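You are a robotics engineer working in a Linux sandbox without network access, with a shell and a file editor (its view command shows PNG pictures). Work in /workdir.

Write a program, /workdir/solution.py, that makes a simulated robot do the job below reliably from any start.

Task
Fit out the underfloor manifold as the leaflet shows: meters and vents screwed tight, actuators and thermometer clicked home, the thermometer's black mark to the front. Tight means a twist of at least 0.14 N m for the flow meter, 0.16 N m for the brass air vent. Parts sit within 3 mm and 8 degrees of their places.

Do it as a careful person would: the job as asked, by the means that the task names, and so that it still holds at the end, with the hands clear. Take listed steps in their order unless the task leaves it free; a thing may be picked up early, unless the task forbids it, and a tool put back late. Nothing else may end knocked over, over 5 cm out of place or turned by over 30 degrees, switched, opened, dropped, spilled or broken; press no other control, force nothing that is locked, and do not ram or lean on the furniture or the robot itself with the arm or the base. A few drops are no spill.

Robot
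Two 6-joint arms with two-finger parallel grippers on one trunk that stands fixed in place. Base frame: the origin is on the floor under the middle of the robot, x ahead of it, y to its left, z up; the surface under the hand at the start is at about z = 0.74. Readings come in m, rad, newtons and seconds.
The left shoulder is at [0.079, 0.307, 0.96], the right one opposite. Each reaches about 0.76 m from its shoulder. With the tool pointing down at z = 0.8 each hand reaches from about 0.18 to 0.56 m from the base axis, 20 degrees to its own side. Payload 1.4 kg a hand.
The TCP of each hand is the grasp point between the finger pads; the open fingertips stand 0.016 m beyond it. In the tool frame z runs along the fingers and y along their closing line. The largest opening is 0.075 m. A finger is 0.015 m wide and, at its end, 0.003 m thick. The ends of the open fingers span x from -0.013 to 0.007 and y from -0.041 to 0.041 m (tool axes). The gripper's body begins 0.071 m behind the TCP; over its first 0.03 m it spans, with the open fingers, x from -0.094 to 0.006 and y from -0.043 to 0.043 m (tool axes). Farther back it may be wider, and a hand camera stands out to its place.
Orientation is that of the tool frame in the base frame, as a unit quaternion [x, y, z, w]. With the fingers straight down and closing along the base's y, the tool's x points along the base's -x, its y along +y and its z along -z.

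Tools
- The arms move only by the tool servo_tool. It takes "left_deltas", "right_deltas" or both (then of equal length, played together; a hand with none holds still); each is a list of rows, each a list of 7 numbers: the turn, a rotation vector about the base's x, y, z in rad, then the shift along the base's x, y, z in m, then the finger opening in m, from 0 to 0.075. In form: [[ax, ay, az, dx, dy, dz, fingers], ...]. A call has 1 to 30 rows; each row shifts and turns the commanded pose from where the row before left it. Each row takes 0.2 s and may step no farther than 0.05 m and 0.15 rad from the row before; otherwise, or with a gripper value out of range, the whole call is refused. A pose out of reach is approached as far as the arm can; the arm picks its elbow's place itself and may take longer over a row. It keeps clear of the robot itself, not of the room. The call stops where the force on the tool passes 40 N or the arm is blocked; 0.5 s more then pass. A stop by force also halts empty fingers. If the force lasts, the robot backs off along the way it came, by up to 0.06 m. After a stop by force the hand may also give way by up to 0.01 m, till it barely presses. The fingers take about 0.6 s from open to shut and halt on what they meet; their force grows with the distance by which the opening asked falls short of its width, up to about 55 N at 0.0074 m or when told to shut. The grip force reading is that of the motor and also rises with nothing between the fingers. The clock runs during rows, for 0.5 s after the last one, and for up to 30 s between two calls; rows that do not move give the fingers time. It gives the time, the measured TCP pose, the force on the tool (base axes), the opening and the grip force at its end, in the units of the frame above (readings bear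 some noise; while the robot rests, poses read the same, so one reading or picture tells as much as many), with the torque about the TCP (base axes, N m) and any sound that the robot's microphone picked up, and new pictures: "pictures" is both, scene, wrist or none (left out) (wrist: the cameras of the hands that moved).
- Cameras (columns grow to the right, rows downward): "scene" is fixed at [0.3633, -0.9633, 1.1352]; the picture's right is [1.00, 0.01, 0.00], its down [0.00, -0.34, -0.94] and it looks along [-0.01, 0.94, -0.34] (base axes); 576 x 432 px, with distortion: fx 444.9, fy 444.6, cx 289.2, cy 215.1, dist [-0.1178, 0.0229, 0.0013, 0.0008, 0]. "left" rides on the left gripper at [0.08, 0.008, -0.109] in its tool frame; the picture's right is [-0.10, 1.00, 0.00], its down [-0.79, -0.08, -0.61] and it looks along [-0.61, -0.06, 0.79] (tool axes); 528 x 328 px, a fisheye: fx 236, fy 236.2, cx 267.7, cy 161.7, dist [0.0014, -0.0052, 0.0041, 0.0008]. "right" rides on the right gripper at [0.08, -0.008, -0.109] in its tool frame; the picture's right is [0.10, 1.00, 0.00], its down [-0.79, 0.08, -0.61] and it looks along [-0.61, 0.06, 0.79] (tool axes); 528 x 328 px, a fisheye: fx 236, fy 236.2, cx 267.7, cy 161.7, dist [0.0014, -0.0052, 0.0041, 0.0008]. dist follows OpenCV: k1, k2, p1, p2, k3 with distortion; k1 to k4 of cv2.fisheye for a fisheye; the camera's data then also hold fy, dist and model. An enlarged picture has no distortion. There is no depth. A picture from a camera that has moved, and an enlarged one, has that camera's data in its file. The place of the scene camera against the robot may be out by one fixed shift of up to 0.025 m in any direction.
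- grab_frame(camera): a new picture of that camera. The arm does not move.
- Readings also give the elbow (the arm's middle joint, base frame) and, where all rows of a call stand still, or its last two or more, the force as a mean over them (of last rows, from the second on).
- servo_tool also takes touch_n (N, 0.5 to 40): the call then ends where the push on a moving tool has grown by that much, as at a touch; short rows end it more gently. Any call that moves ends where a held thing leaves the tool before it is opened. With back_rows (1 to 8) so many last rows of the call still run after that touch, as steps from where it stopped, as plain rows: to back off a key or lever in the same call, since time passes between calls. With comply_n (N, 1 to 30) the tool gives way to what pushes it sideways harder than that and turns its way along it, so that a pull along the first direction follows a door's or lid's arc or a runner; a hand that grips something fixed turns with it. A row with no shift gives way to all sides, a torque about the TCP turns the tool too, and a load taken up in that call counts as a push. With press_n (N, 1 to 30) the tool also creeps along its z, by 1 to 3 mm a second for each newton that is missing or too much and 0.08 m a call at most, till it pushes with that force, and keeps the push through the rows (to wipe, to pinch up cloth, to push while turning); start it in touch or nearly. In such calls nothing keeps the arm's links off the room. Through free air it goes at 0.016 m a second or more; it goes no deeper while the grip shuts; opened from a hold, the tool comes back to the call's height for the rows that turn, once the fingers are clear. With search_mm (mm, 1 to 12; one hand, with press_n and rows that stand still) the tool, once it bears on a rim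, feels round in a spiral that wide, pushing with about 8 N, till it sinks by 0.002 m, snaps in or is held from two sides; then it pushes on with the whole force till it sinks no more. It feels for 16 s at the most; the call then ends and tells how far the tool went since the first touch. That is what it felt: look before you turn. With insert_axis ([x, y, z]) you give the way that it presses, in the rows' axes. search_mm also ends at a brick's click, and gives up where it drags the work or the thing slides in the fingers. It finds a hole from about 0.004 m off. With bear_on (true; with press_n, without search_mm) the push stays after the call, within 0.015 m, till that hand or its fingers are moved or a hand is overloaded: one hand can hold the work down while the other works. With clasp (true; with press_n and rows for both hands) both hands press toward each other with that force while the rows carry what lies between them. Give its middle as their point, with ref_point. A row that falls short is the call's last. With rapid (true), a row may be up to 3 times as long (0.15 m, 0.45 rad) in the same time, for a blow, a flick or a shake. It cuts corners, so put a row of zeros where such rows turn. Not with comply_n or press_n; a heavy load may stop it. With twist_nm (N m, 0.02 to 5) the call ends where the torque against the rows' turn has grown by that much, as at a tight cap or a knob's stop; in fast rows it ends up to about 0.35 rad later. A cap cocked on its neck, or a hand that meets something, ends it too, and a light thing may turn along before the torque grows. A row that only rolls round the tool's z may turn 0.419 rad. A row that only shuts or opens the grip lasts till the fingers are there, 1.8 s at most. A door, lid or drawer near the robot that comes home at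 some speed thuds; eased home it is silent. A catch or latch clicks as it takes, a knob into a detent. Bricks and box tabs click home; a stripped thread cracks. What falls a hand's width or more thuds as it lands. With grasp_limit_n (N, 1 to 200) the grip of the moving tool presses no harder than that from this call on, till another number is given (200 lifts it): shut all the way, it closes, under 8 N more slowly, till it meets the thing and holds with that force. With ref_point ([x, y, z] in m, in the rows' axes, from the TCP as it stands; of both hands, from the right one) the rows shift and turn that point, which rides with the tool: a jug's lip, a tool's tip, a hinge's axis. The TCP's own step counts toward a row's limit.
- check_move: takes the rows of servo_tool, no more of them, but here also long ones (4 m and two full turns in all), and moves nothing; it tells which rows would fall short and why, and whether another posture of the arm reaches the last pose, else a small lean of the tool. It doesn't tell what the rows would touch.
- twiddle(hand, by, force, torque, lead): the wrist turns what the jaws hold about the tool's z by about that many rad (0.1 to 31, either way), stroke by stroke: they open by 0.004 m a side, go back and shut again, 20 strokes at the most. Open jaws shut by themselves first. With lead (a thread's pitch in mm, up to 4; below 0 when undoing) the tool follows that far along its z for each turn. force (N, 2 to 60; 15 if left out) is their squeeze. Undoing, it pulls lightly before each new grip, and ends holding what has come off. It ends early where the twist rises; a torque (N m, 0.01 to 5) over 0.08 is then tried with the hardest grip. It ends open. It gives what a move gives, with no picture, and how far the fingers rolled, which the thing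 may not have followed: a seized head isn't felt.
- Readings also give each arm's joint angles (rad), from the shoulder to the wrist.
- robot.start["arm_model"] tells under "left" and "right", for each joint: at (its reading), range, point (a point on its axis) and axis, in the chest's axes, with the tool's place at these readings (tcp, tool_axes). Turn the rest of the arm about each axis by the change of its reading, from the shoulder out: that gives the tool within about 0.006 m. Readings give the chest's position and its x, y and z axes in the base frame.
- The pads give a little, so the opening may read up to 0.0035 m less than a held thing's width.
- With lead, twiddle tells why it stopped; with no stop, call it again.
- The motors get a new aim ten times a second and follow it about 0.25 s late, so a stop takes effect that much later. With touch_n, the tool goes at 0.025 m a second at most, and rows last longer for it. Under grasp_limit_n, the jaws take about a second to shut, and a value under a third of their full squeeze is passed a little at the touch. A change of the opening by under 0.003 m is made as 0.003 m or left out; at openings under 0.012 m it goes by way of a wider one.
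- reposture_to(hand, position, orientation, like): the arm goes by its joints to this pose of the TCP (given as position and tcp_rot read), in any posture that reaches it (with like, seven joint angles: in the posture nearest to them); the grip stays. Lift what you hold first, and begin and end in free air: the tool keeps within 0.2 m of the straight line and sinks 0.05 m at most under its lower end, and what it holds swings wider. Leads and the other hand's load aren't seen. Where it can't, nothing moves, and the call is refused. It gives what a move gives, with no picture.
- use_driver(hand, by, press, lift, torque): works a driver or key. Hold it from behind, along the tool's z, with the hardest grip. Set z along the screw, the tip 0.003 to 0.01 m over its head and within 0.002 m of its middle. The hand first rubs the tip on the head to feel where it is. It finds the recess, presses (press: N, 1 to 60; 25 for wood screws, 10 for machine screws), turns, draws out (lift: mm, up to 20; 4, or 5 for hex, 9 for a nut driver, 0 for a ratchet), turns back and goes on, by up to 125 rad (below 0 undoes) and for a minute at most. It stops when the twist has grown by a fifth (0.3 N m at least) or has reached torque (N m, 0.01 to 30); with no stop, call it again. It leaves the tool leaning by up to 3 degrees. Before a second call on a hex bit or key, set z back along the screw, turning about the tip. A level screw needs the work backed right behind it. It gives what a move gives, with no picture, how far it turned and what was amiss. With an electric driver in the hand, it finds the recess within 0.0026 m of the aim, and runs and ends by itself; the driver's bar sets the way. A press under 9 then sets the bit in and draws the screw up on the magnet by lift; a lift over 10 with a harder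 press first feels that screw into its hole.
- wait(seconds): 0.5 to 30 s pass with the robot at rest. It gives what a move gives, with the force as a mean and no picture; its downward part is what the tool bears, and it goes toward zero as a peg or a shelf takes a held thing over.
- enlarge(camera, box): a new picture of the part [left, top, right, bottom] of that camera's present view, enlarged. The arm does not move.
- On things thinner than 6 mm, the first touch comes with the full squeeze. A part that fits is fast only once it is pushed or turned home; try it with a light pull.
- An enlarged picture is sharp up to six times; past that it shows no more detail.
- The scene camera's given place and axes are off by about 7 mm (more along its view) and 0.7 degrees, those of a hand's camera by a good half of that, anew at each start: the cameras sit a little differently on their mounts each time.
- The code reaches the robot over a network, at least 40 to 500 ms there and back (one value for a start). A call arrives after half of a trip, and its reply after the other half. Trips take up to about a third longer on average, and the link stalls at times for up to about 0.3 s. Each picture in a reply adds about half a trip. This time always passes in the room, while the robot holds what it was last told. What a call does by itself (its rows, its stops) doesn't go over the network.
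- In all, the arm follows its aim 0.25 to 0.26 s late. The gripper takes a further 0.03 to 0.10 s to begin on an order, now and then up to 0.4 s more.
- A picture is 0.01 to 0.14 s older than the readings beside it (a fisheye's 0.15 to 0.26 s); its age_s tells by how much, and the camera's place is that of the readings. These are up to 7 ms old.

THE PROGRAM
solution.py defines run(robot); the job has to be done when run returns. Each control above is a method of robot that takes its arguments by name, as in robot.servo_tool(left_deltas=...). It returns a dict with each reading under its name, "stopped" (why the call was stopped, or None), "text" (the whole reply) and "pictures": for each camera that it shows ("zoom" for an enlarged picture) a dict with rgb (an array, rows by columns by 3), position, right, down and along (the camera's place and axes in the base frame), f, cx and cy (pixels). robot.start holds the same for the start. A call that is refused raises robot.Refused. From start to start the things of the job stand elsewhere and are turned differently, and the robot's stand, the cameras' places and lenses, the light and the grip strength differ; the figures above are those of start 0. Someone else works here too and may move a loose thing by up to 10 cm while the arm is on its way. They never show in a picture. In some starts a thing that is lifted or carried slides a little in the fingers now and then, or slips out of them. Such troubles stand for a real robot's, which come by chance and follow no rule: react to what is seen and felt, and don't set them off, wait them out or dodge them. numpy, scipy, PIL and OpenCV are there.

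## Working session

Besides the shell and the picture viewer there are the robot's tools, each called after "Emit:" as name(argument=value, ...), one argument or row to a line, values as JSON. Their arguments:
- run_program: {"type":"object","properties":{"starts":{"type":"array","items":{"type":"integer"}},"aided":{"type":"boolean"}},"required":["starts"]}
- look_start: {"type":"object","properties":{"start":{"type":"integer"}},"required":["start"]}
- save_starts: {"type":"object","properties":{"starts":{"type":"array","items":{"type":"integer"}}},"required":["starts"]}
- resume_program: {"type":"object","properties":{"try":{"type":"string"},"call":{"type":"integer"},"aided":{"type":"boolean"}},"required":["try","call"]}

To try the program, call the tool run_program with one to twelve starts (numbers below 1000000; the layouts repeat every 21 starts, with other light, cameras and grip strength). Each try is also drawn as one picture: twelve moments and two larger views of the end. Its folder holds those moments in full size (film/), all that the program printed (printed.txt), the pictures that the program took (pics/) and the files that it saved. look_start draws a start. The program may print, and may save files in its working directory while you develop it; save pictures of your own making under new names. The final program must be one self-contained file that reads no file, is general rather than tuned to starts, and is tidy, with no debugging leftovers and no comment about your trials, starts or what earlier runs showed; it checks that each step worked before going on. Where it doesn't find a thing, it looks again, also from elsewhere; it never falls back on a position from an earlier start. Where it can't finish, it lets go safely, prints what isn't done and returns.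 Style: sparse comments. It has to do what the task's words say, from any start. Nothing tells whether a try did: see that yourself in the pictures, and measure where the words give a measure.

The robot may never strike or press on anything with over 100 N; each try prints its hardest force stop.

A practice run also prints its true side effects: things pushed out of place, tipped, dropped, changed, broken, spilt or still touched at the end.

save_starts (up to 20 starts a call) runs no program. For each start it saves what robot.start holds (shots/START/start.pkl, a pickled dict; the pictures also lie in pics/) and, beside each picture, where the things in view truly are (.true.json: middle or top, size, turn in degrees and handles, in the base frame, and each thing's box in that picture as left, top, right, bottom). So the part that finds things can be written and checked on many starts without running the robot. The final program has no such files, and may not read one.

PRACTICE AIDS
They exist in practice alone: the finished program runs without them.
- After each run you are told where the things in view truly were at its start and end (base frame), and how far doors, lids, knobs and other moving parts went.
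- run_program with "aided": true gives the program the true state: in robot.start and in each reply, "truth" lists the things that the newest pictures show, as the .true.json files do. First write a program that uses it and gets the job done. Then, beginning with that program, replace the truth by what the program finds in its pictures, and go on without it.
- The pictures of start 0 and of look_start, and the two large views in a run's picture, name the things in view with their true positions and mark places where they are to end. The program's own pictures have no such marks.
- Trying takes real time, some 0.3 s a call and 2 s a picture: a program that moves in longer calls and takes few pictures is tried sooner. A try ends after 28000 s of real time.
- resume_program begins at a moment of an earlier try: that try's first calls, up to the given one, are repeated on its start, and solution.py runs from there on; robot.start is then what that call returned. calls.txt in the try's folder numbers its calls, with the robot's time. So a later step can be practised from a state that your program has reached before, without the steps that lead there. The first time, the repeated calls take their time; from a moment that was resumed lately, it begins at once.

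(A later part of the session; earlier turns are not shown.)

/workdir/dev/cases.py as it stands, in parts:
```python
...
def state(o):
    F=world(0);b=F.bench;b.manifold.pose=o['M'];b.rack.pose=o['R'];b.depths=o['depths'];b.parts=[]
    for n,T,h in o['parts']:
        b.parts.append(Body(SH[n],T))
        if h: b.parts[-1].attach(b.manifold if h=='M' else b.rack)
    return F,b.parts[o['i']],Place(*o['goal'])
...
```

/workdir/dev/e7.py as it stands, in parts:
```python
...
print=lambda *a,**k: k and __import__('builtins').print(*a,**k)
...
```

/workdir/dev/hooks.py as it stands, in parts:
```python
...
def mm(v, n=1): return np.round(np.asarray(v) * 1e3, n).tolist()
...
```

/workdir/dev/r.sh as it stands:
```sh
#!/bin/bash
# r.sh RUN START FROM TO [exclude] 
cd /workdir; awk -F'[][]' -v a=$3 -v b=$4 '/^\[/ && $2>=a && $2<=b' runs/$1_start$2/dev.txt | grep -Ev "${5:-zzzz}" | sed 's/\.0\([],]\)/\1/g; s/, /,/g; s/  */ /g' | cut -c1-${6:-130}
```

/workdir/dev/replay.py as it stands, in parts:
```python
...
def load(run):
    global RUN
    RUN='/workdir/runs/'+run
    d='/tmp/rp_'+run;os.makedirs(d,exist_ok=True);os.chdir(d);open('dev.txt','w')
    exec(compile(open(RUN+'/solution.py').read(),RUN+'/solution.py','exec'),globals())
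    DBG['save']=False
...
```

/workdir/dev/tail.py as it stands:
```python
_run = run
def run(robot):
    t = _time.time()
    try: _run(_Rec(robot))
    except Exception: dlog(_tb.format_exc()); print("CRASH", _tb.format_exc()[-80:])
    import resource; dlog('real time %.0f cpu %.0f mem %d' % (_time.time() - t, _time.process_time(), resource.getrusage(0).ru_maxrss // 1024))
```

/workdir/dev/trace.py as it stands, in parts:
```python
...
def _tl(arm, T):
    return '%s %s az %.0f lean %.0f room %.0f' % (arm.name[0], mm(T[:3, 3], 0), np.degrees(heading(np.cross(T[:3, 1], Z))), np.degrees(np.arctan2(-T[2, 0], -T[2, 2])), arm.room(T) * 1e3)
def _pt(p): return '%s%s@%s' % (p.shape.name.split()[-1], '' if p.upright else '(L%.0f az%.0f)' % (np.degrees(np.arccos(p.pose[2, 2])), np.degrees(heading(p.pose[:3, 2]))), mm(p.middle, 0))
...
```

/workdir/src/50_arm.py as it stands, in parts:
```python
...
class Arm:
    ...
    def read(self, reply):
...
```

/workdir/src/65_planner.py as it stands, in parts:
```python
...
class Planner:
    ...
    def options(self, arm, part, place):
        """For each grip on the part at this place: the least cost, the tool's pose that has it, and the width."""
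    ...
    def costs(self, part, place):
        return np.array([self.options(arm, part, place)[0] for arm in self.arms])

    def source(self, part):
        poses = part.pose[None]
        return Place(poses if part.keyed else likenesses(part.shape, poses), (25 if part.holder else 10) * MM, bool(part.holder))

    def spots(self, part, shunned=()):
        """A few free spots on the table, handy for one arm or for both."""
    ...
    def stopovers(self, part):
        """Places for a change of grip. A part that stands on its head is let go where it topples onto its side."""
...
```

```bash
cd /workdir && cat > /tmp/a.py <<'E'
__name__='x';exec(open('/workdir/dev/cases.py').read())
for o in pickle.load(open('/tmp/st_021_start17.pkl','rb')):
    F,p,g=state(o);P=F.planner
    c=P.costs(p,P.source(p));print(o['call'],_pt(p),c.min(1),np.isfinite(c).sum(),[mm(s[:2],0) for s in P.spots(p)])
    a=F.arms[c.min(1).argmin()];cc,t,w=P.options(a,p,P.source(p));print('  ',_tl(a,t[cc.argmin()]),w[cc.argmin()],t[cc.argmin(),2,1])
    print('  ',' '.join('%.0f'%(P.costs(p,s)+c).min() for s in P.stopovers(p)))
E
timeout 300 python /tmp/a.py | sed 's/\.0\([],]\)/\1/g; s/, /,/g'; dev/r.sh 021 16 1446 1560 | grep "hunt.*thermo" | awk '{split($4,a,"="); if (a[2]>.47 || $8 ~ /^\[4[3-8].,[45]/) print}' | head -8
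```

```text
566 meter(L98 az-68)@[572,174,751] [   inf 4.6666] 2 [[430,-345],[310,600],[415,-270],[370,615],[625,-45]]
   l [566,188,761] az -68 lean 7 room 9 0.02346 0.002376172579438282
   inf inf inf inf inf inf inf inf inf inf inf inf inf inf inf inf inf inf inf inf inf
600 meter(L95 az-117)@[667,80,751] [inf inf] 0 [[430,-345],[310,600],[415,-270],[370,615],[625,0]]
   r [677,99,752] az -117 lean 85 room -426 0.02346 0.0014227876988962673
   inf inf inf inf inf inf inf inf inf inf inf inf inf inf inf inf inf inf inf inf inf
967 vent(L90 az-57)@[624,74,755] [   inf 0.5739] 2 [[430,-345],[310,600],[415,-270],[370,615],[625,0]]
   l [626,71,761] az -57 lean 38 room 17 0.02988 2.6937733554741916e-05
   inf inf inf inf inf inf inf inf inf inf inf inf inf inf inf inf inf inf inf inf inf
[1481] hunt#439 thermometer s=0.50 c=0.88 n=110 at [708,182,761] tilt 90
[1532] hunt#471 thermometer s=0.48 c=0.94 n=109 at [711,188,759] tilt 91
```

```bash
cd /workdir && ls -la && wc -l src/*.py && ls runs | tail -20 && cat dev/sub.py dev/mk.sh dev/dd.sh
```

```text
total 172
drwxr-xr-x 12 agent agent   4096 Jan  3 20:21 .
drwxr-xr-x 22 root  root    4096 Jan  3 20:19 ..
drwxr-xr-x  2 agent agent   4096 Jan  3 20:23 __pycache__
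drwxr-xr-x  2 agent agent   4096 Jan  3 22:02 dev
drwxr-xr-x  2 agent agent   4096 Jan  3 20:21 pics
drwxr-xr-x 23 agent agent   4096 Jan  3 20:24 runs
drwxr-xr-x 22 agent agent   4096 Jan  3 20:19 shots
-rw-r--r--  1 agent agent 118995 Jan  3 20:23 solution.py
drwxr-xr-x  2 agent agent   4096 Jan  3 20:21 src
drwxr-xr-x  2 agent agent   4096 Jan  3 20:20 src_v0
drwxr-xr-x  2 agent agent   4096 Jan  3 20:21 src_v1
drwxr-xr-x  2 agent agent   4096 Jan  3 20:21 src_v2
drwxr-xr-x  3 agent agent   4096 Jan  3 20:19 start0
   150 src/10_geometry.py
   336 src/20_shapes.py
   241 src/30_vision.py
    83 src/35_finding.py
   125 src/40_calibration.py
   101 src/45_bench.py
   213 src/50_arm.py
   207 src/60_worker.py
   268 src/65_planner.py
   517 src/70_fitter.py
  2241 total
018_start3
019_start34
019_start35
019_start46
019_start50
019_start53
019_start54
019_start70
019_start72
020_start42
020_start43
020_start44
020_start45
020_start47
020_start48
020_start52
021_start15
021_start16
021_start17
021_start19
def sub(f,a,b):
    f='/workdir/'+f if '/' in f else [g for g in __import__('glob').glob('/workdir/src/*') if f in g.split('/')[-1]][0]
    s=open(f).read(); assert s.count(a)==1,(f,s.count(a),a); open(f,'w').write(s.replace(a,b))
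def cut(f,a,b,new):
    """replace from the start of a up to the start of b (None: end of file)"""
    f='/workdir/'+f if '/' in f else [g for g in __import__('glob').glob('/workdir/src/*') if f in g.split('/')[-1]][0]
    s=open(f).read(); assert s.count(a)==1,(f,s.count(a),a); i=s.index(a); j=len(s) if b is None else s.index(b,i+1); open(f,'w').write(s[:i]+new+s[j:])
#!/bin/bash
cd /workdir; cat src/*.py dev/hooks.py "$@" dev/tail.py > solution.py; python -m py_compile solution.py && wc -l solution.py
#!/bin/bash
cd /workdir; printf "%s\n" "$@" | xargs -P2 -I{} sh -c 'timeout 570 python dev/dry.py {} 2>&1 | tail -4 | uniq | cut -c1-170'
```

```bash
cd /workdir && cat src/65_planner.py
```

```text
# ---------------------------------------------------------------- choosing grips and routes

PLAY = 14 * MM
TURN_STEP = 8 * DEG


def pinching(point, R):
    return pose(point - R @ PINCH, R)


@lru_cache(None)
def grips(shape, keyed):
    """Triples of the width between the fingers, the tool's poses in the part's frame, and a cost."""
    found = []
    for heights, step, cost in ((shape.holds, 7.5, 0), (shape.makeshifts, 15, 4)):
        leans, c = np.arange(-180, 180, step) * DEG, shape.cylinders
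        for height in heights:
            R, radius = attitude(0, leans), c[(c[:, 2] <= height) & (c[:, 3] >= height), 4].max()
            deeper = np.clip(radius - 13 * MM, 0, 6 * MM) * np.sin(leans) ** 4
            holds = pinching(Z * height + R[..., 2] * deeper[:, None], R)
            holds = holds[[shape.distance(carry(hold, FINGER_CLOUD + Y * radius)).min() > -MM for hold in holds]]
            found.append((2 * radius, np.vstack(SPINS[:, None] @ holds) if keyed else holds, cost))
    if shape is not THERMOMETER:
        R = about(X, np.array([-90, 90]) * DEG)
        found.append((shape.height, pinching(shape.middle + R @ Z * 4 * MM * (shape is ACTUATOR), R), 0 if shape is ACTUATOR else 4))
    return found


def flank(part, side):
    """The point on that side of the part where a fingertip can push it."""
    top = carry(part.pose, part.shape.edges[:, :3])[:, 2].max()
    points = [*part.middle[:2], top - (11 if part.shape is METER else 9) * MM] + np.outer(np.arange(0.05, 0, -MM), side)
    return points[np.argmin(part.distance(points, 1).clip(0))]


def likenesses(shape, poses):
    """The poses in which a round part looks the same as in the given ones."""
    turns = SPINS
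    if shape in (COLLAR, RING) and poses[0, 2, 2] < 0.5:
        turns = np.r_[SPINS, swung(SPINS, np.pi * X, shape.middle)]
    return (poses[:, None] @ turns).reshape(-1, 4, 4)


@dataclass(eq=False)
class Place:
    """The poses in which a part may be left somewhere, and how far it has to move straight up to come free."""
    poses: np.ndarray
    lift: float = 10 * MM
    snug: bool = False
    risk: np.ndarray = 0.0
    departure: object = None
    remaining: float = 0.0


class Planner:
    REGRIP = 4

    def __init__(self, bench, arms):
        self.bench, self.arms, self.failures = bench, arms, []

    def awkwardness(self, arm, tools, gap, lift=0, part=None, focus=None):
        """A cost for each tool pose, infinite where it is out of reach or too near to something."""
        flat, costs, cloud = tools.reshape(-1, 4, 4), np.full(tools.shape[:-2], np.inf), hand_cloud(gap)
        index = np.flatnonzero((flat[:, 2, 2] < -0.2) & (np.abs(flat[:, 2, 1]) < 0.45))
        if len(index):
            joints, room = arm.calibration.joints(arm, flat[index])
            room = np.minimum(room, arm.room(shifted(flat[index], Z * lift)))
            index, joints, room = (values[room > 2 * MM] for values in (index, joints, room))
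        if not len(index):
            return costs
        poses = flat[index]
        clear = np.minimum(*(self.bench.clearance(shifted(poses, Z * up), cloud, [part], 0.015) for up in (0, 0.025)))
        cost = (np.interp(room / MM, (2, 6, 15), (5, 1, 0)) + np.interp(clear / MM, (1.5, 4, 8, 15), (6, 1.5, 0.5, 0))
                + 100 * self.bench.trespass(poses, cloud) + 8 * poses[:, 2, 1] ** 2 + 0.15 * norm(joints[:, 4:]) ** 2
                + (poses[:, 2, 0] + 0.25) ** 2)
        for tool in self.failures:
            cost += (norm((poses - tool)[:, :3, 3]) < 0.1) & ((poses * tool)[:, :3, :3].sum((1, 2)) > 2.75)
        if focus is not None:
            eyes = carry(poses, arm.mount[:3, 3]) + Z * lift
            cost += 1.5 * np.any([body.hides(eyes, focus, 0) for body in self.bench.bodies if body is not part], 0)
        costs.flat[index] = np.where(clear > 1.5 * MM, cost, np.inf)
        return costs

    def effort(self, arm, tools, gap, part, place):
        """At a snug place the camera has to see the part's foot, so the hand must not lean over it."""
        costs = self.awkwardness(arm, tools, gap, place.lift, part, place.poses[0, :3, 3] + Z * place.lift)
        return costs + place.snug * np.interp(tools[..., 2, 0], (-0.1, 0.1, 0.4), (0, 2, 60)) + np.c_[place.risk]

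    def options(self, arm, part, place):
        """For each grip on the part at this place: the least cost, the tool's pose that has it, and the width."""
        found = []
        for width, holds, cost in grips(part.shape, part.keyed):
            tools = place.poses[:, None] @ holds
            costs = cost + self.effort(arm, tools, width + PLAY, part, place)
            found.append((costs.min(0), tools[costs.argmin(0), np.arange(len(holds))], np.full(len(holds), width)))
        return [np.concatenate(column) for column in zip(*found)]

    def costs(self, part, place):
        return np.array([self.options(arm, part, place)[0] for arm in self.arms])

    def source(self, part):
        poses = part.pose[None]
        return Place(poses if part.keyed else likenesses(part.shape, poses), (25 if part.holder else 10) * MM, bool(part.holder))

    def spots(self, part, shunned=()):
        """A few free spots on the table, handy for one arm or for both."""
        bench, found = self.bench, []
        cells = bench.CELLS[::3, ::3].reshape(-1, 3)
        cells = cells[bench.inland(cells) > 0.055]
        room = np.min([bench.elbow_room(cells, [part])] + [body.distance(cells, 1) - 0.025 for body in shunned], 0)
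        ease = np.minimum(room, 0.09) + 0.5 * np.minimum(bench.inland(cells), 0.1) - 0.03 * norm(cells - part.middle)
        strains = [np.abs(norm((cells - arm.base)[:, :2]) - 0.33).clip(0.03) for arm in self.arms]
        for strain in 2 * strains + [np.maximum(*strains)]:
            merit = np.where(room > 0.04, ease - 0.3 * strain, -np.inf)
            if np.isfinite(merit).any():
                found.append(cells[np.argmax(merit)])
                room[norm(cells - found[-1]) < 0.06] = 0
        return found

    def stands(self, part, spots):
        """Places to stand the part up. One that lay may be let go a little tilted, and then rocks upright."""
        poses = SPINS
        if not part.upright:
            tilted = SPINS @ part.shape.resting(20 * DEG, 0)
            poses = np.r_[SPINS, tilted, tilted @ SPINS[12]]
        risk = 0 if part.shape in (COLLAR, RING, ACTUATOR) else 15
        return [Place(shifted(poses, spot), risk=risk + 25 * (1 - poses[:, 2, 2]), departure=Place(shifted(SPINS, spot))) for spot in spots]

    def stopovers(self, part):
        """Places for a change of grip. A part that stands on its head is let go where it topples onto its side."""
        shape, spots, inverted = part.shape, self.spots(part), part.pose[2, 2] < -0.7

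        def place(tilt, yaw, spot):
            return Place(likenesses(shape, shifted(shape.resting(tilt, yaw), spot)[None]))

        stops = self.stands(part, spots) + [place(np.pi, 0, spot) for spot in spots if inverted]
        if not part.upright:
            for spot, yaw in itertools.product(sorted(spots, key=lambda s: norm(s - part.middle))[:2], np.arange(0, 360, 45) * DEG):
                lying = place(shape.tilts[1], yaw, spot)
                stops.append(replace(place(shape.tilts[1] + 15 * DEG, yaw, spot), departure=lying) if inverted else lying)
        return stops

    def refuges(self, arm):
        """Places for the held part, the last of them just over the table however it sits in the fingers."""
        tools = pose(R=attitude(*grid(np.arange(0, 360, 30) * DEG, np.arange(-10, 45, 5) * DEG).T))
        tools[:, 2, 3] = 2.5 * MM - carry(tools, arm.cloud)[..., 2].min(1)
        poses = tools @ arm.grip
        return ([replace(stop, remaining=20) for stop in self.stopovers(arm.held)]
                + [Place(shifted(poses, spot), risk=-8 * poses[:, 2, 2], remaining=55) for spot in self.spots(arm.held)])

    def route(self, part, goals):
        """The arm to pick the part up, the further cost for each grip, and the places where it may go next."""
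        start, places = self.costs(part, self.source(part)), list(goals)
        onward = np.min([self.costs(part, goal) for goal in goals] + [np.inf + start], 0)
        if (start + onward).min() > start.min() + onward.min() + self.REGRIP + 1 or np.isinf(onward.min()):
            stops = self.stopovers(part)
            arrive = [self.costs(part, stop) for stop in stops]
            depart = [self.costs(part, stop.departure) if stop.departure else costs for stop, costs in zip(stops, arrive)]
            for stop, arriving, departing in 3 * list(zip(stops, arrive, depart)):
                stop.remaining = self.REGRIP + (departing + onward).min()
                onward = np.minimum(onward, arriving + stop.remaining)
            places += stops
        if np.isinf(start + onward).all():
            raise Trouble(f"there is no way to get at the {part.shape.name}")
        which = (start + onward).min(1).argmin()
        return self.arms[which], onward[which], places

    def destination(self, arm, places):
        """The best of the places for the part as it is held, and the tool's pose there."""
        choices = []
        for place in places:
            tools = place.poses @ inv(arm.grip)
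            costs = place.remaining + self.effort(arm, tools[:, None], arm.gap + 0.6 * PLAY, arm.held, place)
            choices.append((costs.min(), place, tools[costs.argmin()]))
        cost, place, tool = min(choices, key=lambda choice: choice[0], default=(np.inf, None, None))
        if np.isinf(cost):
            raise Trouble(f"the {arm.held.shape.name} sits awkwardly in the fingers")
        return place, tool

    def ease(self, part, shift=np.zeros(3)):
        """The cost of the best grip on the part if it lay so much farther on."""
        source = self.source(part)
        return self.costs(part, replace(source, poses=shifted(source.poses, shift))).min()

    def rake(self, part):
        """The arm and the tool's poses that drag a far part to where it is easier to grip, if that is worth it.

        With the hand rolled on its side, the camera no longer keeps it from leaning far out.
        """
        best = min(self.ease(part) - 1.5, 25), None, None
        for arm, roll in itertools.product(self.arms, (-90 * DEG, 90 * DEG)):
            out = (part.middle - arm.base) * (1, 1, 0)
            if part.holder or best[0] < 0 or norm(out) < 0.6:
                continue
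            drags = -np.outer(np.arange(-0.02, 0.17, 0.01), unit(out))
            R = attitude(heading(out), np.arange(20, 64) * DEG) @ about(Z, roll)
            tools = pose((flank(part, unit(out)) + drags)[:, None] - R @ TIP, R)
            reached = arm.room(tools) > 4 * MM
            tools = tools[np.arange(len(drags)), reached.argmax(1)]
            clear = np.minimum.accumulate(self.bench.clearance(tools, hand_cloud(0), [part]) * reached.any(1))[2:]
            costs = [min(30, self.ease(part, drag)) if room > 3 * MM else 30 for drag, room in zip(drags[2:], clear)]
            total = np.convolve([30, *costs, 30], (0.2, 0.6, 0.2), "valid") + 5 * norm(drags[2:]) + np.interp(clear / MM, (3, 4, 12), (99, 2, 0))
            if total.min() < best[0]:
                best = total.min(), arm, tools[:total.argmin() + 3]
        return best[1:]

    def shove(self, part):
        """The arm and the tool's poses that push a hemmed-in part out to where it can be gripped."""
        bench, outline, cloud = self.bench, part.shape.edges[:, :3], hand_cloud(0)
        best = min(self.ease(part) - 4, 30), None, None
        yaw, lean, roll = grid(np.arange(0, 360, 30) * DEG, np.arange(-30, 65, 15) * DEG, span(40, 20) * DEG).T
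        R = attitude(yaw, lean) @ about(X, roll)
        for way in circle(1, 16) if best[0] > 5 and not part.holder else ():
            drags = np.outer(np.arange(0, 0.19, 0.015), way)
            room, inland = bench.clearance(shifted(part.pose, drags + 2 * MM * Z), outline, [part]), bench.inland(part.middle + drags)
            drags = drags[np.minimum.accumulate((room > min(0, room[0]) - 1.5 * MM) & (inland >= min(0.05, inland[0])))]
            tools, pushes = pose(flank(part, -way) - 0.015 * way - R @ TIP, R), []
            for arm in self.arms if len(drags) > 2 else ():
                starts = tools[arm.room(tools) > 4 * MM]
                clear = np.minimum(*(bench.clearance(shifted(starts, Z * up), cloud) for up in (0, 0.025)))
                for tool in starts[np.argsort(-clear)[:min(12, (clear > 2.5 * MM).sum())]]:
                    path = shifted(tool, drags)
                    clear = np.minimum.accumulate(np.minimum(bench.clearance(path, cloud, [part]), arm.room(path)))
                    pushes.append((np.interp(clear / MM, (2, 2.5, 10), (99, 4, 0)) + 100 * bench.trespass(path, cloud), arm, path))
            for end in range(2, len(drags) * bool(pushes), 2):
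                costs, arm, path = min(pushes, key=lambda push: push[0][end])
                total = costs[end] + 30 * norm(drags[end])
                if total < best[0]:
                    best = min(best, (total + self.ease(part, drags[end - 1]), arm, path[:end + 1]), key=lambda choice: choice[0])
        return best[1:]

    def nudge(self, part):
        arm, tools = self.rake(part)
        return (arm, tools) if arm else self.shove(part)

    def way_out(self, arm):
        """The level shift after which the held part can be lifted without catching under anything."""
        shifts = np.vstack([circle(radius, 12) for radius in np.arange(0, 0.05, 0.01)])[11:]
        steps = [(0.5, 6)] + [(1, up) for up in range(6, 80, 12)]
        clear = [self.bench.clearance(shifted(arm.tool, share * shifts + up * MM * Z), arm.cloud, [arm.held], 4 * MM) for share, up in steps]
        return shifts[np.argmax(np.min(clear, 0) - 0.1 * norm(shifts))]

    def stroke(self, part):
        """The arm and the tool's poses for the longest clockwise turn of an upright part."""
        point, best = carry(part.pose, Z * part.shape.holds[0]), (3, None, None)
        for arm, lean in itertools.product(self.arms, np.arange(0, 50, 5) * DEG):
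            tools = pinching(point, attitude(heading(point - arm.base) - span(120 * DEG, TURN_STEP), lean))
            clear = self.bench.clearance(tools, hand_cloud(2 * part.shape.radius + PLAY), [part, self.bench.manifold])
            free = (arm.room(tools) > 7 * MM) & (arm.room(shifted(tools, 0.04 * Z)) > 4 * MM) & (clear > 6 * MM)
            free &= self.bench.clearance(tools, PALM_CLOUD, [part]) > 6 * MM
            free &= self.bench.trespass(tools, arm.cloud) < 5 * MM
            bounds = np.flatnonzero(np.diff(np.r_[False, free, False]))
            for first, last in bounds.reshape(-1, 2):
                if last - first - 5 * lean > best[0]:
                    best = last - first - 5 * lean, arm, tools[first:last]
        if not best[1]:
            raise Trouble(f"there is no room to turn the {part.shape.name}")
        return best[1:]

    def handle(self, point, gap, shift=np.zeros(3), part=None):
        """The arm and the tool's pose for taking hold at a point and shifting it, best along the fingers."""
        tools = pinching(point, attitude(*grid(np.arange(0, 360, 15) * DEG, np.arange(0, 55, 5) * DEG).T))
        costs = np.array([self.awkwardness(arm, tools, gap, 0.03, part)
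                          + np.interp(arm.room(shifted(tools, shift)), (0, 0.02), (20, 0)) for arm in self.arms])
        which, best = np.unravel_index(np.argmin(costs - 3 * np.abs(tools[:, :3, 2] @ unit(shift))), costs.shape)
        return self.arms[which], tools[best]
```

```bash
cd /workdir && cat src/70_fitter.py
```

```text
# ---------------------------------------------------------------- handling parts

class Handler(Worker):
    GRIP = 25

    def __init__(self, robot):
        super().__init__(robot)
        self.planner = Planner(self.bench, self.arms)

    def confirm(self, arm, part):
        """Looks at the part and its surroundings from close by."""
        picture = arm.look()
        self.track(arm, picture)
        if part.holder and part.holder is self.bench.rack:
            self.see_rack(arm, picture)
        self.take_stock(arm, picture, 0.2)
        if part not in self.bench.parts:
            raise Trouble(f"the {part.shape.name} has moved")
        picture = arm.zoom(part.middle, 0.055)
        if self.observe(arm, part, picture):
            if part.keyed:
                self.read_dial(part, picture)
        elif picture.sees(part.middle + circle(part.shape.radius, 12), [b for b in self.bench.bodies if b is not part]).mean() > 0.5:
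            self.bench.parts.remove(part)
            raise Trouble(f"the {part.shape.name} is not where it was")

    def read_dial(self, part, picture):
        """Finds how the thermometer is turned, by its coloured arcs and then by its mark."""
        others, poses = [body for body in self.bench.bodies if body is not part], part.pose @ SPINS
        poses = poses[np.argsort(-tint_scores(part, picture, others, poses, 1))[:5]]
        trials = [fit(Body(part.shape, where), [picture], others, leeway((0, 0, 8), (0.2,) * 3, where[:3, :3]), widths=(5, 3, 1.6, 1)) for where in poses]
        part.pose = max(trials, key=lambda trial: trial.score).pose

    def pick(self, arm, part, onward):
        planner = self.planner
        for _ in range(3):
            source, before = planner.source(part), part.pose
            costs, tools, widths = planner.options(arm, part, source)
            best = np.argmin(costs + onward)
            if np.isinf(costs[best] + onward[best]):
                break
            arm.opening = min(arm.WIDE, widths[best] + 0.03)
            self.travel(arm, arm.aloft(tools[best], part.middle[2] + part.shape.size + 0.035))
            self.confirm(arm, part)
            tool, gap = part.pose @ inv(before) @ tools[best], widths[best] + PLAY
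            if norm((part.pose - before)[:3, 3]) < 0.02 and planner.awkwardness(arm, tool[None], gap, source.lift, part) < costs[best] + 1.5:
                return self.take(arm, part, tool, widths[best])
        raise Trouble(f"the {part.shape.name} is hard to get at")

    def reach(self, arm, tool, gap, height):
        """Brings the open fingers straight down to the pose from this much higher."""
        arm.opening = min(arm.WIDE, gap / arm.GAP_SCALE)
        self.travel(arm, arm.aloft(tool, tool[2, 3] + height, 2 * MM))
        arm.feel(shifted(tool, 4 * MM * Z), 0.01, 8 * MM)
        if arm.feel(tool, 4 * MM) > 2.5 * MM:
            raise Trouble("the fingers met something on their way down")

    def take(self, arm, part, tool, width):
        loose = not part.holder and part.middle[2] < TABLE + 0.06
        self.reach(arm, tool, width + PLAY, 0.04)
        arm.grasp(width, self.GRIP)
        arm.hold(part)
        if loose and (shift := self.planner.way_out(arm)).any():
            arm.move(shifted(arm.goal, shift + 5 * MM * Z), 5 * MM)
        arm.rise(arm.tool[2, 3] + 0.04)
        if not self.see_grip(arm, arm.zoom(part.middle, 0.05)):
            raise Trouble(f"the {part.shape.name} is askew in the fingers")

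    def see_grip(self, arm, picture, within=np.pi):
        """Measures how the part sits in the fingers, where it may have slid or swung round."""
        part, axes = arm.held, arm.tool[:3, :3]
        others = [body for body in self.bench.bodies if body is not part]
        result = search(part, [picture], others, leeway((0.7, 3, 0.7), (2, 0.5, 2), axes))
        for angle in np.arange(12) * 30 * DEG if result.score < 0.46 else ():
            trial = Body(part.shape, swung(part.pose, angle * axes[:, 1], carry(arm.tool, PINCH)))
            trial = search(trial, [picture], others, leeway((4, 12, 4), (5, 1.5, 5), axes))
            if trial.score > result.score + (0.06 if angle else 0.02):
                result = trial
        if result.score < 0.35:
            return False
        swing, part.pose = np.arccos(np.clip(part.pose[:3, 2] @ result.pose[:3, 2], -1, 1)), result.pose
        if part.shape is THERMOMETER:
            self.read_dial(part, picture)
        arm.grip = inv(arm.tool) @ part.pose
        if swing > within:
            raise Trouble(f"the {part.shape.name} has slid in the fingers")
        return True

    def put_down(self, arm, tool):
        bench, part, planned = self.bench, arm.held, tool @ arm.grip
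        self.travel(arm, arm.aloft(tool, tool[2, 3] + 0.03))
        picture = arm.look()
        self.track(arm, picture)
        self.take_stock(arm, picture, 0.15)
        if bench.elbow_room(bench.floor(part.middle[None]), [part]) < 0.03:
            raise Trouble("something has been put on the free spot")
        self.see_grip(arm, arm.zoom(part.middle, 0.05), 8 * DEG)
        held = tool @ arm.grip
        tool = shifted(swung(tool, np.cross(held[:3, 2], planned[:3, 2]), held[:3, 3]), (planned - held)[:3, 3])
        arm.feel(shifted(tool, 4 * MM * Z), 0.01, 8 * MM)
        arm.feel(tool, 3 * MM, 5 * MM)
        arm.release(PLAY)
        if part.pose[2, 2] > 0.85:
            part.pose = pose(bench.floor(part.pose[None, :3, 3])[0])
        else:
            part.pose = bench.lay(part, part.middle + Z, part.shape.tilts[1] if part.pose[2, 2] > -0.85 else np.pi)
            bench.may_lie.add(part.shape)
        arm.rise(arm.tool[2, 3] + 0.05)
        self.confirm(arm, part)

    def coax(self, part):
        """Slides the part with the shut fingers while it lies too far off or too hemmed in for a good grip."""
        for _ in range(3):
            arm, tools = self.planner.nudge(part)
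            if not arm:
                return
            before, arm.opening = part.middle, 0
            self.travel(arm, arm.aloft(tools[0], tools[0, 2, 3] + 0.045, 2 * MM))
            self.confirm(arm, part)
            if norm(part.middle - before) > 5 * MM:
                continue
            tools = shifted(tools, part.middle - before)
            arm.feel(shifted(tools[0], 0.012 * Z), 0.01, 8 * MM)
            arm.feel(tools[0], 3 * MM, 5 * MM)
            arm.follow(np.vstack([line(a, b, 4 * MM) for a, b in zip(tools, tools[1:])]))
            part.pose = shifted(part.pose, (carry(tools[-1], TIP) - carry(tools[0], TIP)) * (1, 1, 0))
            arm.rise(arm.tool[2, 3] + 0.045)
            self.confirm(arm, part)

    def fetch(self, part, goals):
        """Gets the part into a hand, by way of stop-overs if need be, in a grip that suits one of the goals."""
        for _ in range(5):
            if part.holder in self.arms:
                arm, places = part.holder, goals + self.planner.refuges(part.holder)
            else:
                part.mishaps += 1
                self.coax(part)
                arm, onward, places = self.planner.route(part, goals)
                self.pick(arm, part, onward)
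                part.mishaps = 0
            place, tool = self.planner.destination(arm, places)
            if place in goals:
                return arm, tool
            self.put_down(arm, tool)
        raise Trouble(f"the {part.shape.name} could not be turned the right way up")

    def unload(self):
        for arm in self.arms:
            if arm.held:
                self.put_down(arm, self.planner.destination(arm, self.planner.refuges(arm))[1])

    def set_aside(self, part, shunned=()):
        self.put_down(*self.fetch(part, self.planner.stands(part, self.planner.spots(part, shunned))))


# ---------------------------------------------------------------- the job

@dataclass(eq=False)
class Seat:
    """A part's place on the manifold; entry and rest are the heights over it where the part first engages and where it sits loose."""
    shape: Shape
    home: np.ndarray
    entry: float
    rest: float
    part: Body = None
    done: bool = False


def leaflet():
    steps = [(METER, [(x, 48, 102) for x in LOOPS], 8, 5), (VENT, [(146.1, -48, 77), (146.1, 48, 102)], 8, 5),
             (COLLAR, [(x, 48, 126) for x in LOOPS], 42, 0), (THERMOMETER, [(-138, 48, 102.7)], 17.3, 5),
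             (RING, [(x, -48, 83) for x in LOOPS], 20.5, 0), (ACTUATOR, [(x, -48, 100.2) for x in LOOPS], 3, 1)]
    return [Seat(shape, np.array(home) * MM, entry * MM, rest * MM) for shape, homes, entry, rest in steps for home in homes]


class Fitter(Handler):
    ATTEMPTS = 12
    HANDY = np.array([0.425, 0.05, TABLE])
    RUN_DOWN = {METER: 40, VENT: 23}  # grips that slip before a thread can strip
    TIGHT = 0.33, 0.27, 0.23  # twists to reach with each new grip; they include 0.05 N m of the wrist's friction
    RIM = MANIFOLD.edges[np.isclose(MANIFOLD.edges[:, 2], 18 * MM), :3]

    def __init__(self, robot):
        super().__init__(robot)
        self.seats = leaflet()

    def look_round(self):
        for arm in self.arms:
            self.find_manifold(arm)
            self.scan(arm, self.half(arm), 4)

    def can_slide(self, shift):
        """Whether table and rack allow the manifold this shift."""
        bench, rim = self.bench, carry(self.bench.manifold.pose, self.RIM)
        way = np.vstack(rim + np.linspace(0, shift, 8)[:, None])
        return (shift[0] <= 0 and bench.rack.distance(way, 1).min() >= min(0.03, bench.rack.distance(rim, 1).min())
                and np.percentile(bench.inland(rim + shift), 15) > -0.02)

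    def handy_shift(self):
        """The shift that brings the manifold within easy reach of both arms."""
        shifts = grid(span(0.22, 0.01), span(0.1, 0.01), [0])
        strain = (norm((self.bench.manifold.pose[:3, 3] + shifts - self.HANDY) * (1, 0.55, 0)) / 0.03) ** 2
        shifts = shifts[np.argsort(strain + 12 * norm(shifts) + 0.8 * shifts.any(1))]
        return next(shift for shift in shifts if not shift.any() or self.can_slide(shift))

    def obstacles(self, shift):
        """The loose parts that the sliding manifold would meet, and the room that it sweeps."""
        bench = self.bench
        swept = [Body(MANIFOLD, shifted(bench.manifold.pose, s)) for s in np.linspace(0, shift, 4)]
        return [part for part in bench.loose if any(body.covers(part.middle, part.shape.radius + 0.02) for body in swept[1:])
                and swept[-1].distance(part.middle[None], 0) < swept[0].distance(part.middle[None], 0) - MM], swept

    def slide(self, remaining):
        """Clears the way and slides the manifold until no shift remains."""
        self.unload()
        for _ in range(20):
            shift = remaining()
            if norm(shift) < 0.02:
                return
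            in_way, swept = self.obstacles(shift)
            if in_way:
                self.set_aside(self.easiest(in_way), swept)
            else:
                self.pull(shift)

    def draw_near(self):
        self.slide(self.handy_shift)

    def way_round(self, part):
        """The least shift of the manifold that lets a hand get at the part."""
        bench, planner, home = self.bench, self.planner, self.bench.manifold.pose
        shifts = [shift for shift in grid((0, -0.04, -0.08), span(0.24, 0.06), [0]) if not shift.any() or self.can_slide(shift)]
        for shift in sorted(shifts, key=lambda shift: norm(shift) + 0.03 * len(self.obstacles(shift)[0])):
            if part not in self.obstacles(shift)[0]:
                bench.move(bench.manifold, shifted(home, shift - 0.015 * unit(shift)))
                free = planner.ease(part) < 12 or planner.nudge(part)[0]
                bench.move(bench.manifold, home)
                if free:
                    return shift
        return np.zeros(3)

    def make_way(self, part):
        manifold = self.bench.manifold
        if not manifold.covers(part.middle):
            target = manifold.pose[:3, 3] + self.way_round(part)
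            self.slide(lambda: target - manifold.pose[:3, 3])

    def pull(self, shift):
        """Slides the manifold by the valve that best keeps it square to the robot, or by what has been fitted on that."""
        where, valves = self.bench.manifold.pose, np.array([(x, -48, 97) for x in LOOPS]) * MM
        turns = np.cross(valves @ where[:3, :3].T, shift)[:, 2] / 0.025
        point, width, part = carry(where, valves[np.argmin(np.abs(turns) + 0.5 * np.abs(wrap(heading(where[:3, 1]) + turns)))]), 20.7 * MM, None
        for seat in self.seats:
            if seat.done and norm((seat.part.middle - point)[:2]) < 0.01:
                part, width, point = seat.part, 2 * seat.shape.radius, carry(seat.part.pose, Z * seat.shape.holds[-1])
        arm, tool = self.planner.handle(point, width + PLAY, shift, part)
        arm.opening = width + 0.03
        self.travel(arm, arm.aloft(tool, tool[2, 3] + 0.05))
        self.orient(arm)
        tool = self.bench.manifold.pose @ inv(where) @ tool
        self.reach(arm, tool, width + PLAY, 0.035)
        arm.grasp(width, 45)
        arm.feel(shifted(tool, shift), 0.012, 0.1, unit(shift), until=lambda: norm(arm.force) > 32)
        arm.relax()
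        self.calibration.move_manifold(shifted(self.bench.manifold.pose, (arm.tool - tool)[:3, 3]), 0.004, 0.1)
        self.bench.move(self.bench.manifold, self.calibration.manifold)
        arm.release(0.02)
        arm.rise(arm.tool[2, 3] + 0.09)
        self.orient(arm)

    def gather(self):
        """Brings out what lies behind the manifold while that is still low."""
        self.unload()
        manifold = self.bench.manifold
        for arm in self.arms:
            if self.missing():
                self.scan(arm, carry(manifold.pose, grid(span(0.24, 0.03), np.arange(0.11, 0.36, 0.03), [0.01])), 3)
        self.survey(6)
        rear = Body(block_shape(-235, 235, -200, 200, 0, 1), manifold.pose @ pose((0, 0.26, 0)))
        while behind := [part for part in self.bench.loose if rear.covers(part.middle)]:
            self.set_aside(self.easiest(behind), [rear])

    def easiest(self, parts, goal=None):
        planner = self.planner
        onward = planner.costs(parts[0], goal) if goal else 0
        starts = [planner.costs(part, planner.source(part)) for part in parts]
        return parts[np.argmin([min((start + onward).min(), start.min() + 15, 40) + 4 * part.mishaps - 3 * part.middle[1]
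                                for part, start in zip(parts, starts)])]

    def place(self, seat, part):
        return Place(self.bench.manifold.pose @ pose(seat.home) @ SPINS[:1 if part.keyed else None], seat.entry + 0.016, True)

    def over(self, arm, seat, height):
        """The tool's pose that holds its part upright at this height over the seat."""
        held, home = arm.held.pose, self.bench.manifold.pose @ pose(seat.home + Z * height)
        if seat.shape is THERMOMETER and abs(self.twist(arm.held)) < 20 * DEG:
            return home @ inv(arm.grip)
        return shifted(swung(arm.tool, np.cross(held[:3, 2], Z), held[:3, 3]), (home - held)[:3, 3])

    def twist(self, part):
        return heading((inv(self.bench.manifold.pose) @ part.pose)[:3, 0])

    def offset(self, seat, part):
        return carry(inv(self.bench.manifold.pose), part.pose[:3, 3]) - seat.home

    def sight(self, arm, seat):
        """One picture of the seat and the held part, so that the arm's errors drop out between them."""
        picture = arm.zoom(carry(self.bench.manifold.pose, seat.home + Z * (0.008 + seat.entry / 2)), 0.075)
        if not self.track(arm, picture):
            self.orient(arm)
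            arm.restate(picture)
        if not self.see_grip(arm, picture, 8 * DEG):
            raise Trouble(f"the {seat.shape.name} is askew in the fingers")

    def centred(self, arm, seat):
        """A look that the calibration does not keep: a hand that bears on something is bent more than it reads."""
        calibration = self.calibration
        kept = calibration.state.copy(), calibration.covariance
        self.sight(arm, seat)
        off = self.offset(seat, arm.held)
        calibration.state, calibration.covariance = kept
        self.bench.move(self.bench.manifold, calibration.manifold)
        arm.locate()
        return norm(off[:2]) < 2 * MM and off[2] < seat.rest + 1.5 * MM

    def insert(self, arm, seat, tool):
        part, step = arm.held, 2.5 * MM
        self.travel(arm, arm.aloft(tool, tool[2, 3] + seat.entry + 0.022))
        for probe in np.r_[np.zeros((3, 3)), circle(1.2 * MM, 4), circle(2.2 * MM, 6)]:
            self.sight(arm, seat)
            arm.move(nudged(arm.goal, twist_between(arm.tool, self.over(arm, seat, seat.entry + 0.016))), 0.008)
            arm.feel(shifted(self.over(arm, seat, seat.entry + 7 * MM), probe), 3 * MM)
            self.sight(arm, seat)
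            target = shifted(self.over(arm, seat, seat.rest), probe)
            if arm.feel(shifted(target, Z * max(0, seat.entry - seat.rest - 6 * MM)), step) < 1.5 * MM:
                arm.feel(target, 4 * MM)
            if self.offset(seat, part)[2] < seat.rest + 1.5 * MM and (seat.entry > 5 * MM or self.centred(arm, seat)):
                arm.release()
                seat.part = part
                return arm.rise(arm.tool[2, 3] + 0.04)
            arm.relax()
        raise Trouble(f"the {part.shape.name} does not go in")

    def inspect(self, arm, seat, height=0):
        """Checks that the part stands square in its seat, no higher than this over its home."""
        bench, part = self.bench, seat.part
        part.holder, picture = None, arm.zoom(part.middle, 0.075)
        if not self.track(arm, picture):
            self.orient(arm)
            arm.restate(picture)
        part.pose = bench.manifold.pose @ pose(seat.home + Z * height, about(Z, self.twist(part)))
        result = search(part, [picture], bench.bodies, leeway((2, 2, 0), (1, 1, 3)))
        if result.score < 0.4:
            seat.part = None
            bench.parts.remove(part)
            raise Trouble(f"the {part.shape.name} has not stayed in its seat")
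        part.pose = result.pose
        if part.keyed:
            self.read_dial(part, picture)
        off, slack = self.offset(seat, part), max(2.5 * MM, (seat.entry - height) / 2 if height else 0)
        square = part.pose[2, 2] > np.cos(6 * DEG) and not (part.keyed and abs(self.twist(part)) > 5 * DEG)
        if not (square and -3 * MM < off[2] < height + slack and norm(off[:2]) < 3 * MM):
            seat.part = None
            raise Trouble(f"the {part.shape.name} does not sit right")
        part.pose = bench.manifold.pose @ pose(seat.home + Z * np.clip(off[2], 0, height), about(Z, self.twist(part)))
        part.attach(bench.manifold)

    def screw(self, seat):
        """Turns the part down stroke by stroke, bearing on it until the thread has taken."""
        part = seat.part
        arm, stroke = self.planner.stroke(part)
        width, at, turned, wanted = 2 * part.shape.radius, len(stroke) // 2, 0, iter(self.TIGHT)
        stroke, arm.opening = shifted(stroke, -part.pose[:3, 3]), width + 0.02

        def tools():
            return shifted(stroke, part.pose[:3, 3] - Z * min(self.offset(seat, part)[2], seat.rest * turned / 18))

        self.travel(arm, arm.aloft(tools()[at], tools()[at, 2, 3] + 0.05))
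        self.orient(arm)
        self.inspect(arm, seat, seat.rest)
        self.reach(arm, tools()[at], width + PLAY, 0.04)
        while turned < 38:
            arm.follow(tools()[at::-1])
            arm.grasp(width, self.RUN_DOWN[part.shape])
            for chunk in np.array_split(np.arange(1, len(stroke) - 1), max(1, len(stroke) // 7)):
                arm.follow(shifted(tools()[chunk], -3.5 * MM * Z * (turned < 4)))
                at, turned = chunk[-1], turned + len(chunk) * TURN_STEP
                if arm.torque[2] > 0.15:
                    break
            if arm.torque[2] > 0.15 and self.tighten(arm, tools()[at + 1]) > next(wanted, self.TIGHT[-1]):
                arm.release(PLAY)
                arm.relax()
                arm.rise(arm.tool[2, 3] + 0.05)
                return self.inspect(arm, seat)
            arm.release(0.8 * PLAY)
        raise Trouble(f"the {part.shape.name} does not come tight")

    def tighten(self, arm, end):
        """Turns on by degrees with the hardest grip, and returns the twist that was kept up."""
        arm.set_gap(0, grasp_limit_n=200)
        twists = [arm.torque[2]]
        for tool in line(arm.goal, end, 0.01, DEG):
            if min(twists[-2:]) > self.TIGHT[0]:
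                return min(twists[-2:])
            arm.follow([tool])
            twists.append(arm.torque[2])
        return np.median(twists[-5:])

    def clicked(self):
        return any(arm.clicks for arm in self.arms)

    def press(self, seat):
        """Pushes on the part's top with the fingertips until it clicks."""
        part = seat.part
        arm, tool = self.planner.handle(carry(part.pose, Z * (part.shape.height + 9 * MM)), 8 * MM, part=part)
        arm.opening = 0.06
        self.travel(arm, shifted(tool, 0.025 * Z))
        self.orient(arm)
        self.inspect(arm, seat, seat.rest)
        tool = shifted(tool, carry(part.pose, Z * part.shape.height) - carry(tool, TIP + 5 * MM * X))
        arm.set_gap(8 * MM)
        arm.move(shifted(tool, 0.016 * Z))
        arm.feel(tool, 5 * MM)
        arm.feel(shifted(tool, -0.015 * Z), 2 * MM, 0.05, until=lambda: self.clicked() or arm.force[2] > 35)
        arm.relax()
        arm.opening = 0.06
        arm.rise(arm.tool[2, 3] + 0.03)
        self.inspect(arm, seat, 0 if self.clicked() else seat.rest)
        if not self.clicked():
            raise Trouble(f"the {part.shape.name} has not clicked")

    def spare(self, shape):
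        """The parts of this kind that are still to be fitted; where none is known, it looks for them."""
        def known():
            return [part for part in self.bench.of(shape) if all(part is not seat.part for seat in self.seats)]

        if all(part.mishaps > 2 for part in known()):
            self.survey(8, [shape])
        if not known():
            self.bench.may_lie.add(shape)
            raise Trouble(f"no {shape.name} is to be found")
        return [part for part in known() if part.holder in self.arms] or known()

    def fit_out(self, seat):
        if not seat.part:
            parts = self.spare(seat.shape)
            parts = [part for part in parts if norm(self.offset(seat, part)) < seat.entry + 0.012] or parts
            goal = self.place(seat, parts[0])
            part = self.easiest(parts, goal)
            if part.mishaps > 1 and not part.holder:
                self.make_way(part)
            arm, tool = self.fetch(part, [goal])
            for each in self.arms:
                each.clicks = 0
            self.insert(arm, seat, tool)
            self.inspect(arm, seat, seat.rest)
        if seat.shape in (METER, VENT):
            self.screw(seat)
        if seat.shape in (THERMOMETER, ACTUATOR) and not self.clicked():
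            self.press(seat)
        seat.done = True

    def recover(self):
        """After trouble: gets the hand clear and looks at how things stand around it."""
        arm, bench = self.active, self.bench
        spot = arm.tool[:3, 3] * (1, 1, 0) + Z * TABLE
        if arm.held and arm.gap < 5 * MM:
            bench.may_lie.add(arm.held.shape)
            bench.parts.remove(arm.held)
            arm.held = None
        if not arm.held and arm.opening == 0:
            arm.release(PLAY)
        arm.relax()
        arm.rise(min(arm.tool[2, 3] + 0.06, TABLE + 0.25))
        if self.disoriented:
            self.find_manifold(arm)
        if arm.held and not self.see_grip(arm, arm.zoom(arm.held.middle, 0.05)):
            bench.may_lie.add(arm.held.shape)
            self.unload()
        if bench.manifold and self.missing():
            self.scan(arm, spot + grid(span(0.15, 0.03), span(0.15, 0.03), [0.01]), 3)

    def persist(self, step, *arguments):
        self.planner.failures = []
        for attempt in range(self.ATTEMPTS):
            try:
                if attempt:
                    self.recover()
                step(*arguments)
                return True
            except Trouble as trouble:
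                print(f"Setback: {trouble}.")
                self.planner.failures.append(self.active.tool)
        return False

    def work(self):
        if all(self.persist(step) for step in (self.look_round, self.draw_near, self.gather)):
            for seat in self.seats:
                if norm(self.handy_shift()) > 0.06:
                    self.persist(self.draw_near)
                if not self.persist(self.fit_out, seat):
                    break

    def withdraw(self):
        self.unload()
        for arm in self.arms:
            self.park(arm)


def run(robot):
    fitter = Fitter(robot)
    fitter.work()
    fitter.persist(fitter.withdraw)
    left = [seat.shape.name for seat in fitter.seats if not seat.done]
    print("Not done: " + ", ".join(left) + "." if left else "The manifold is fitted out.")
```

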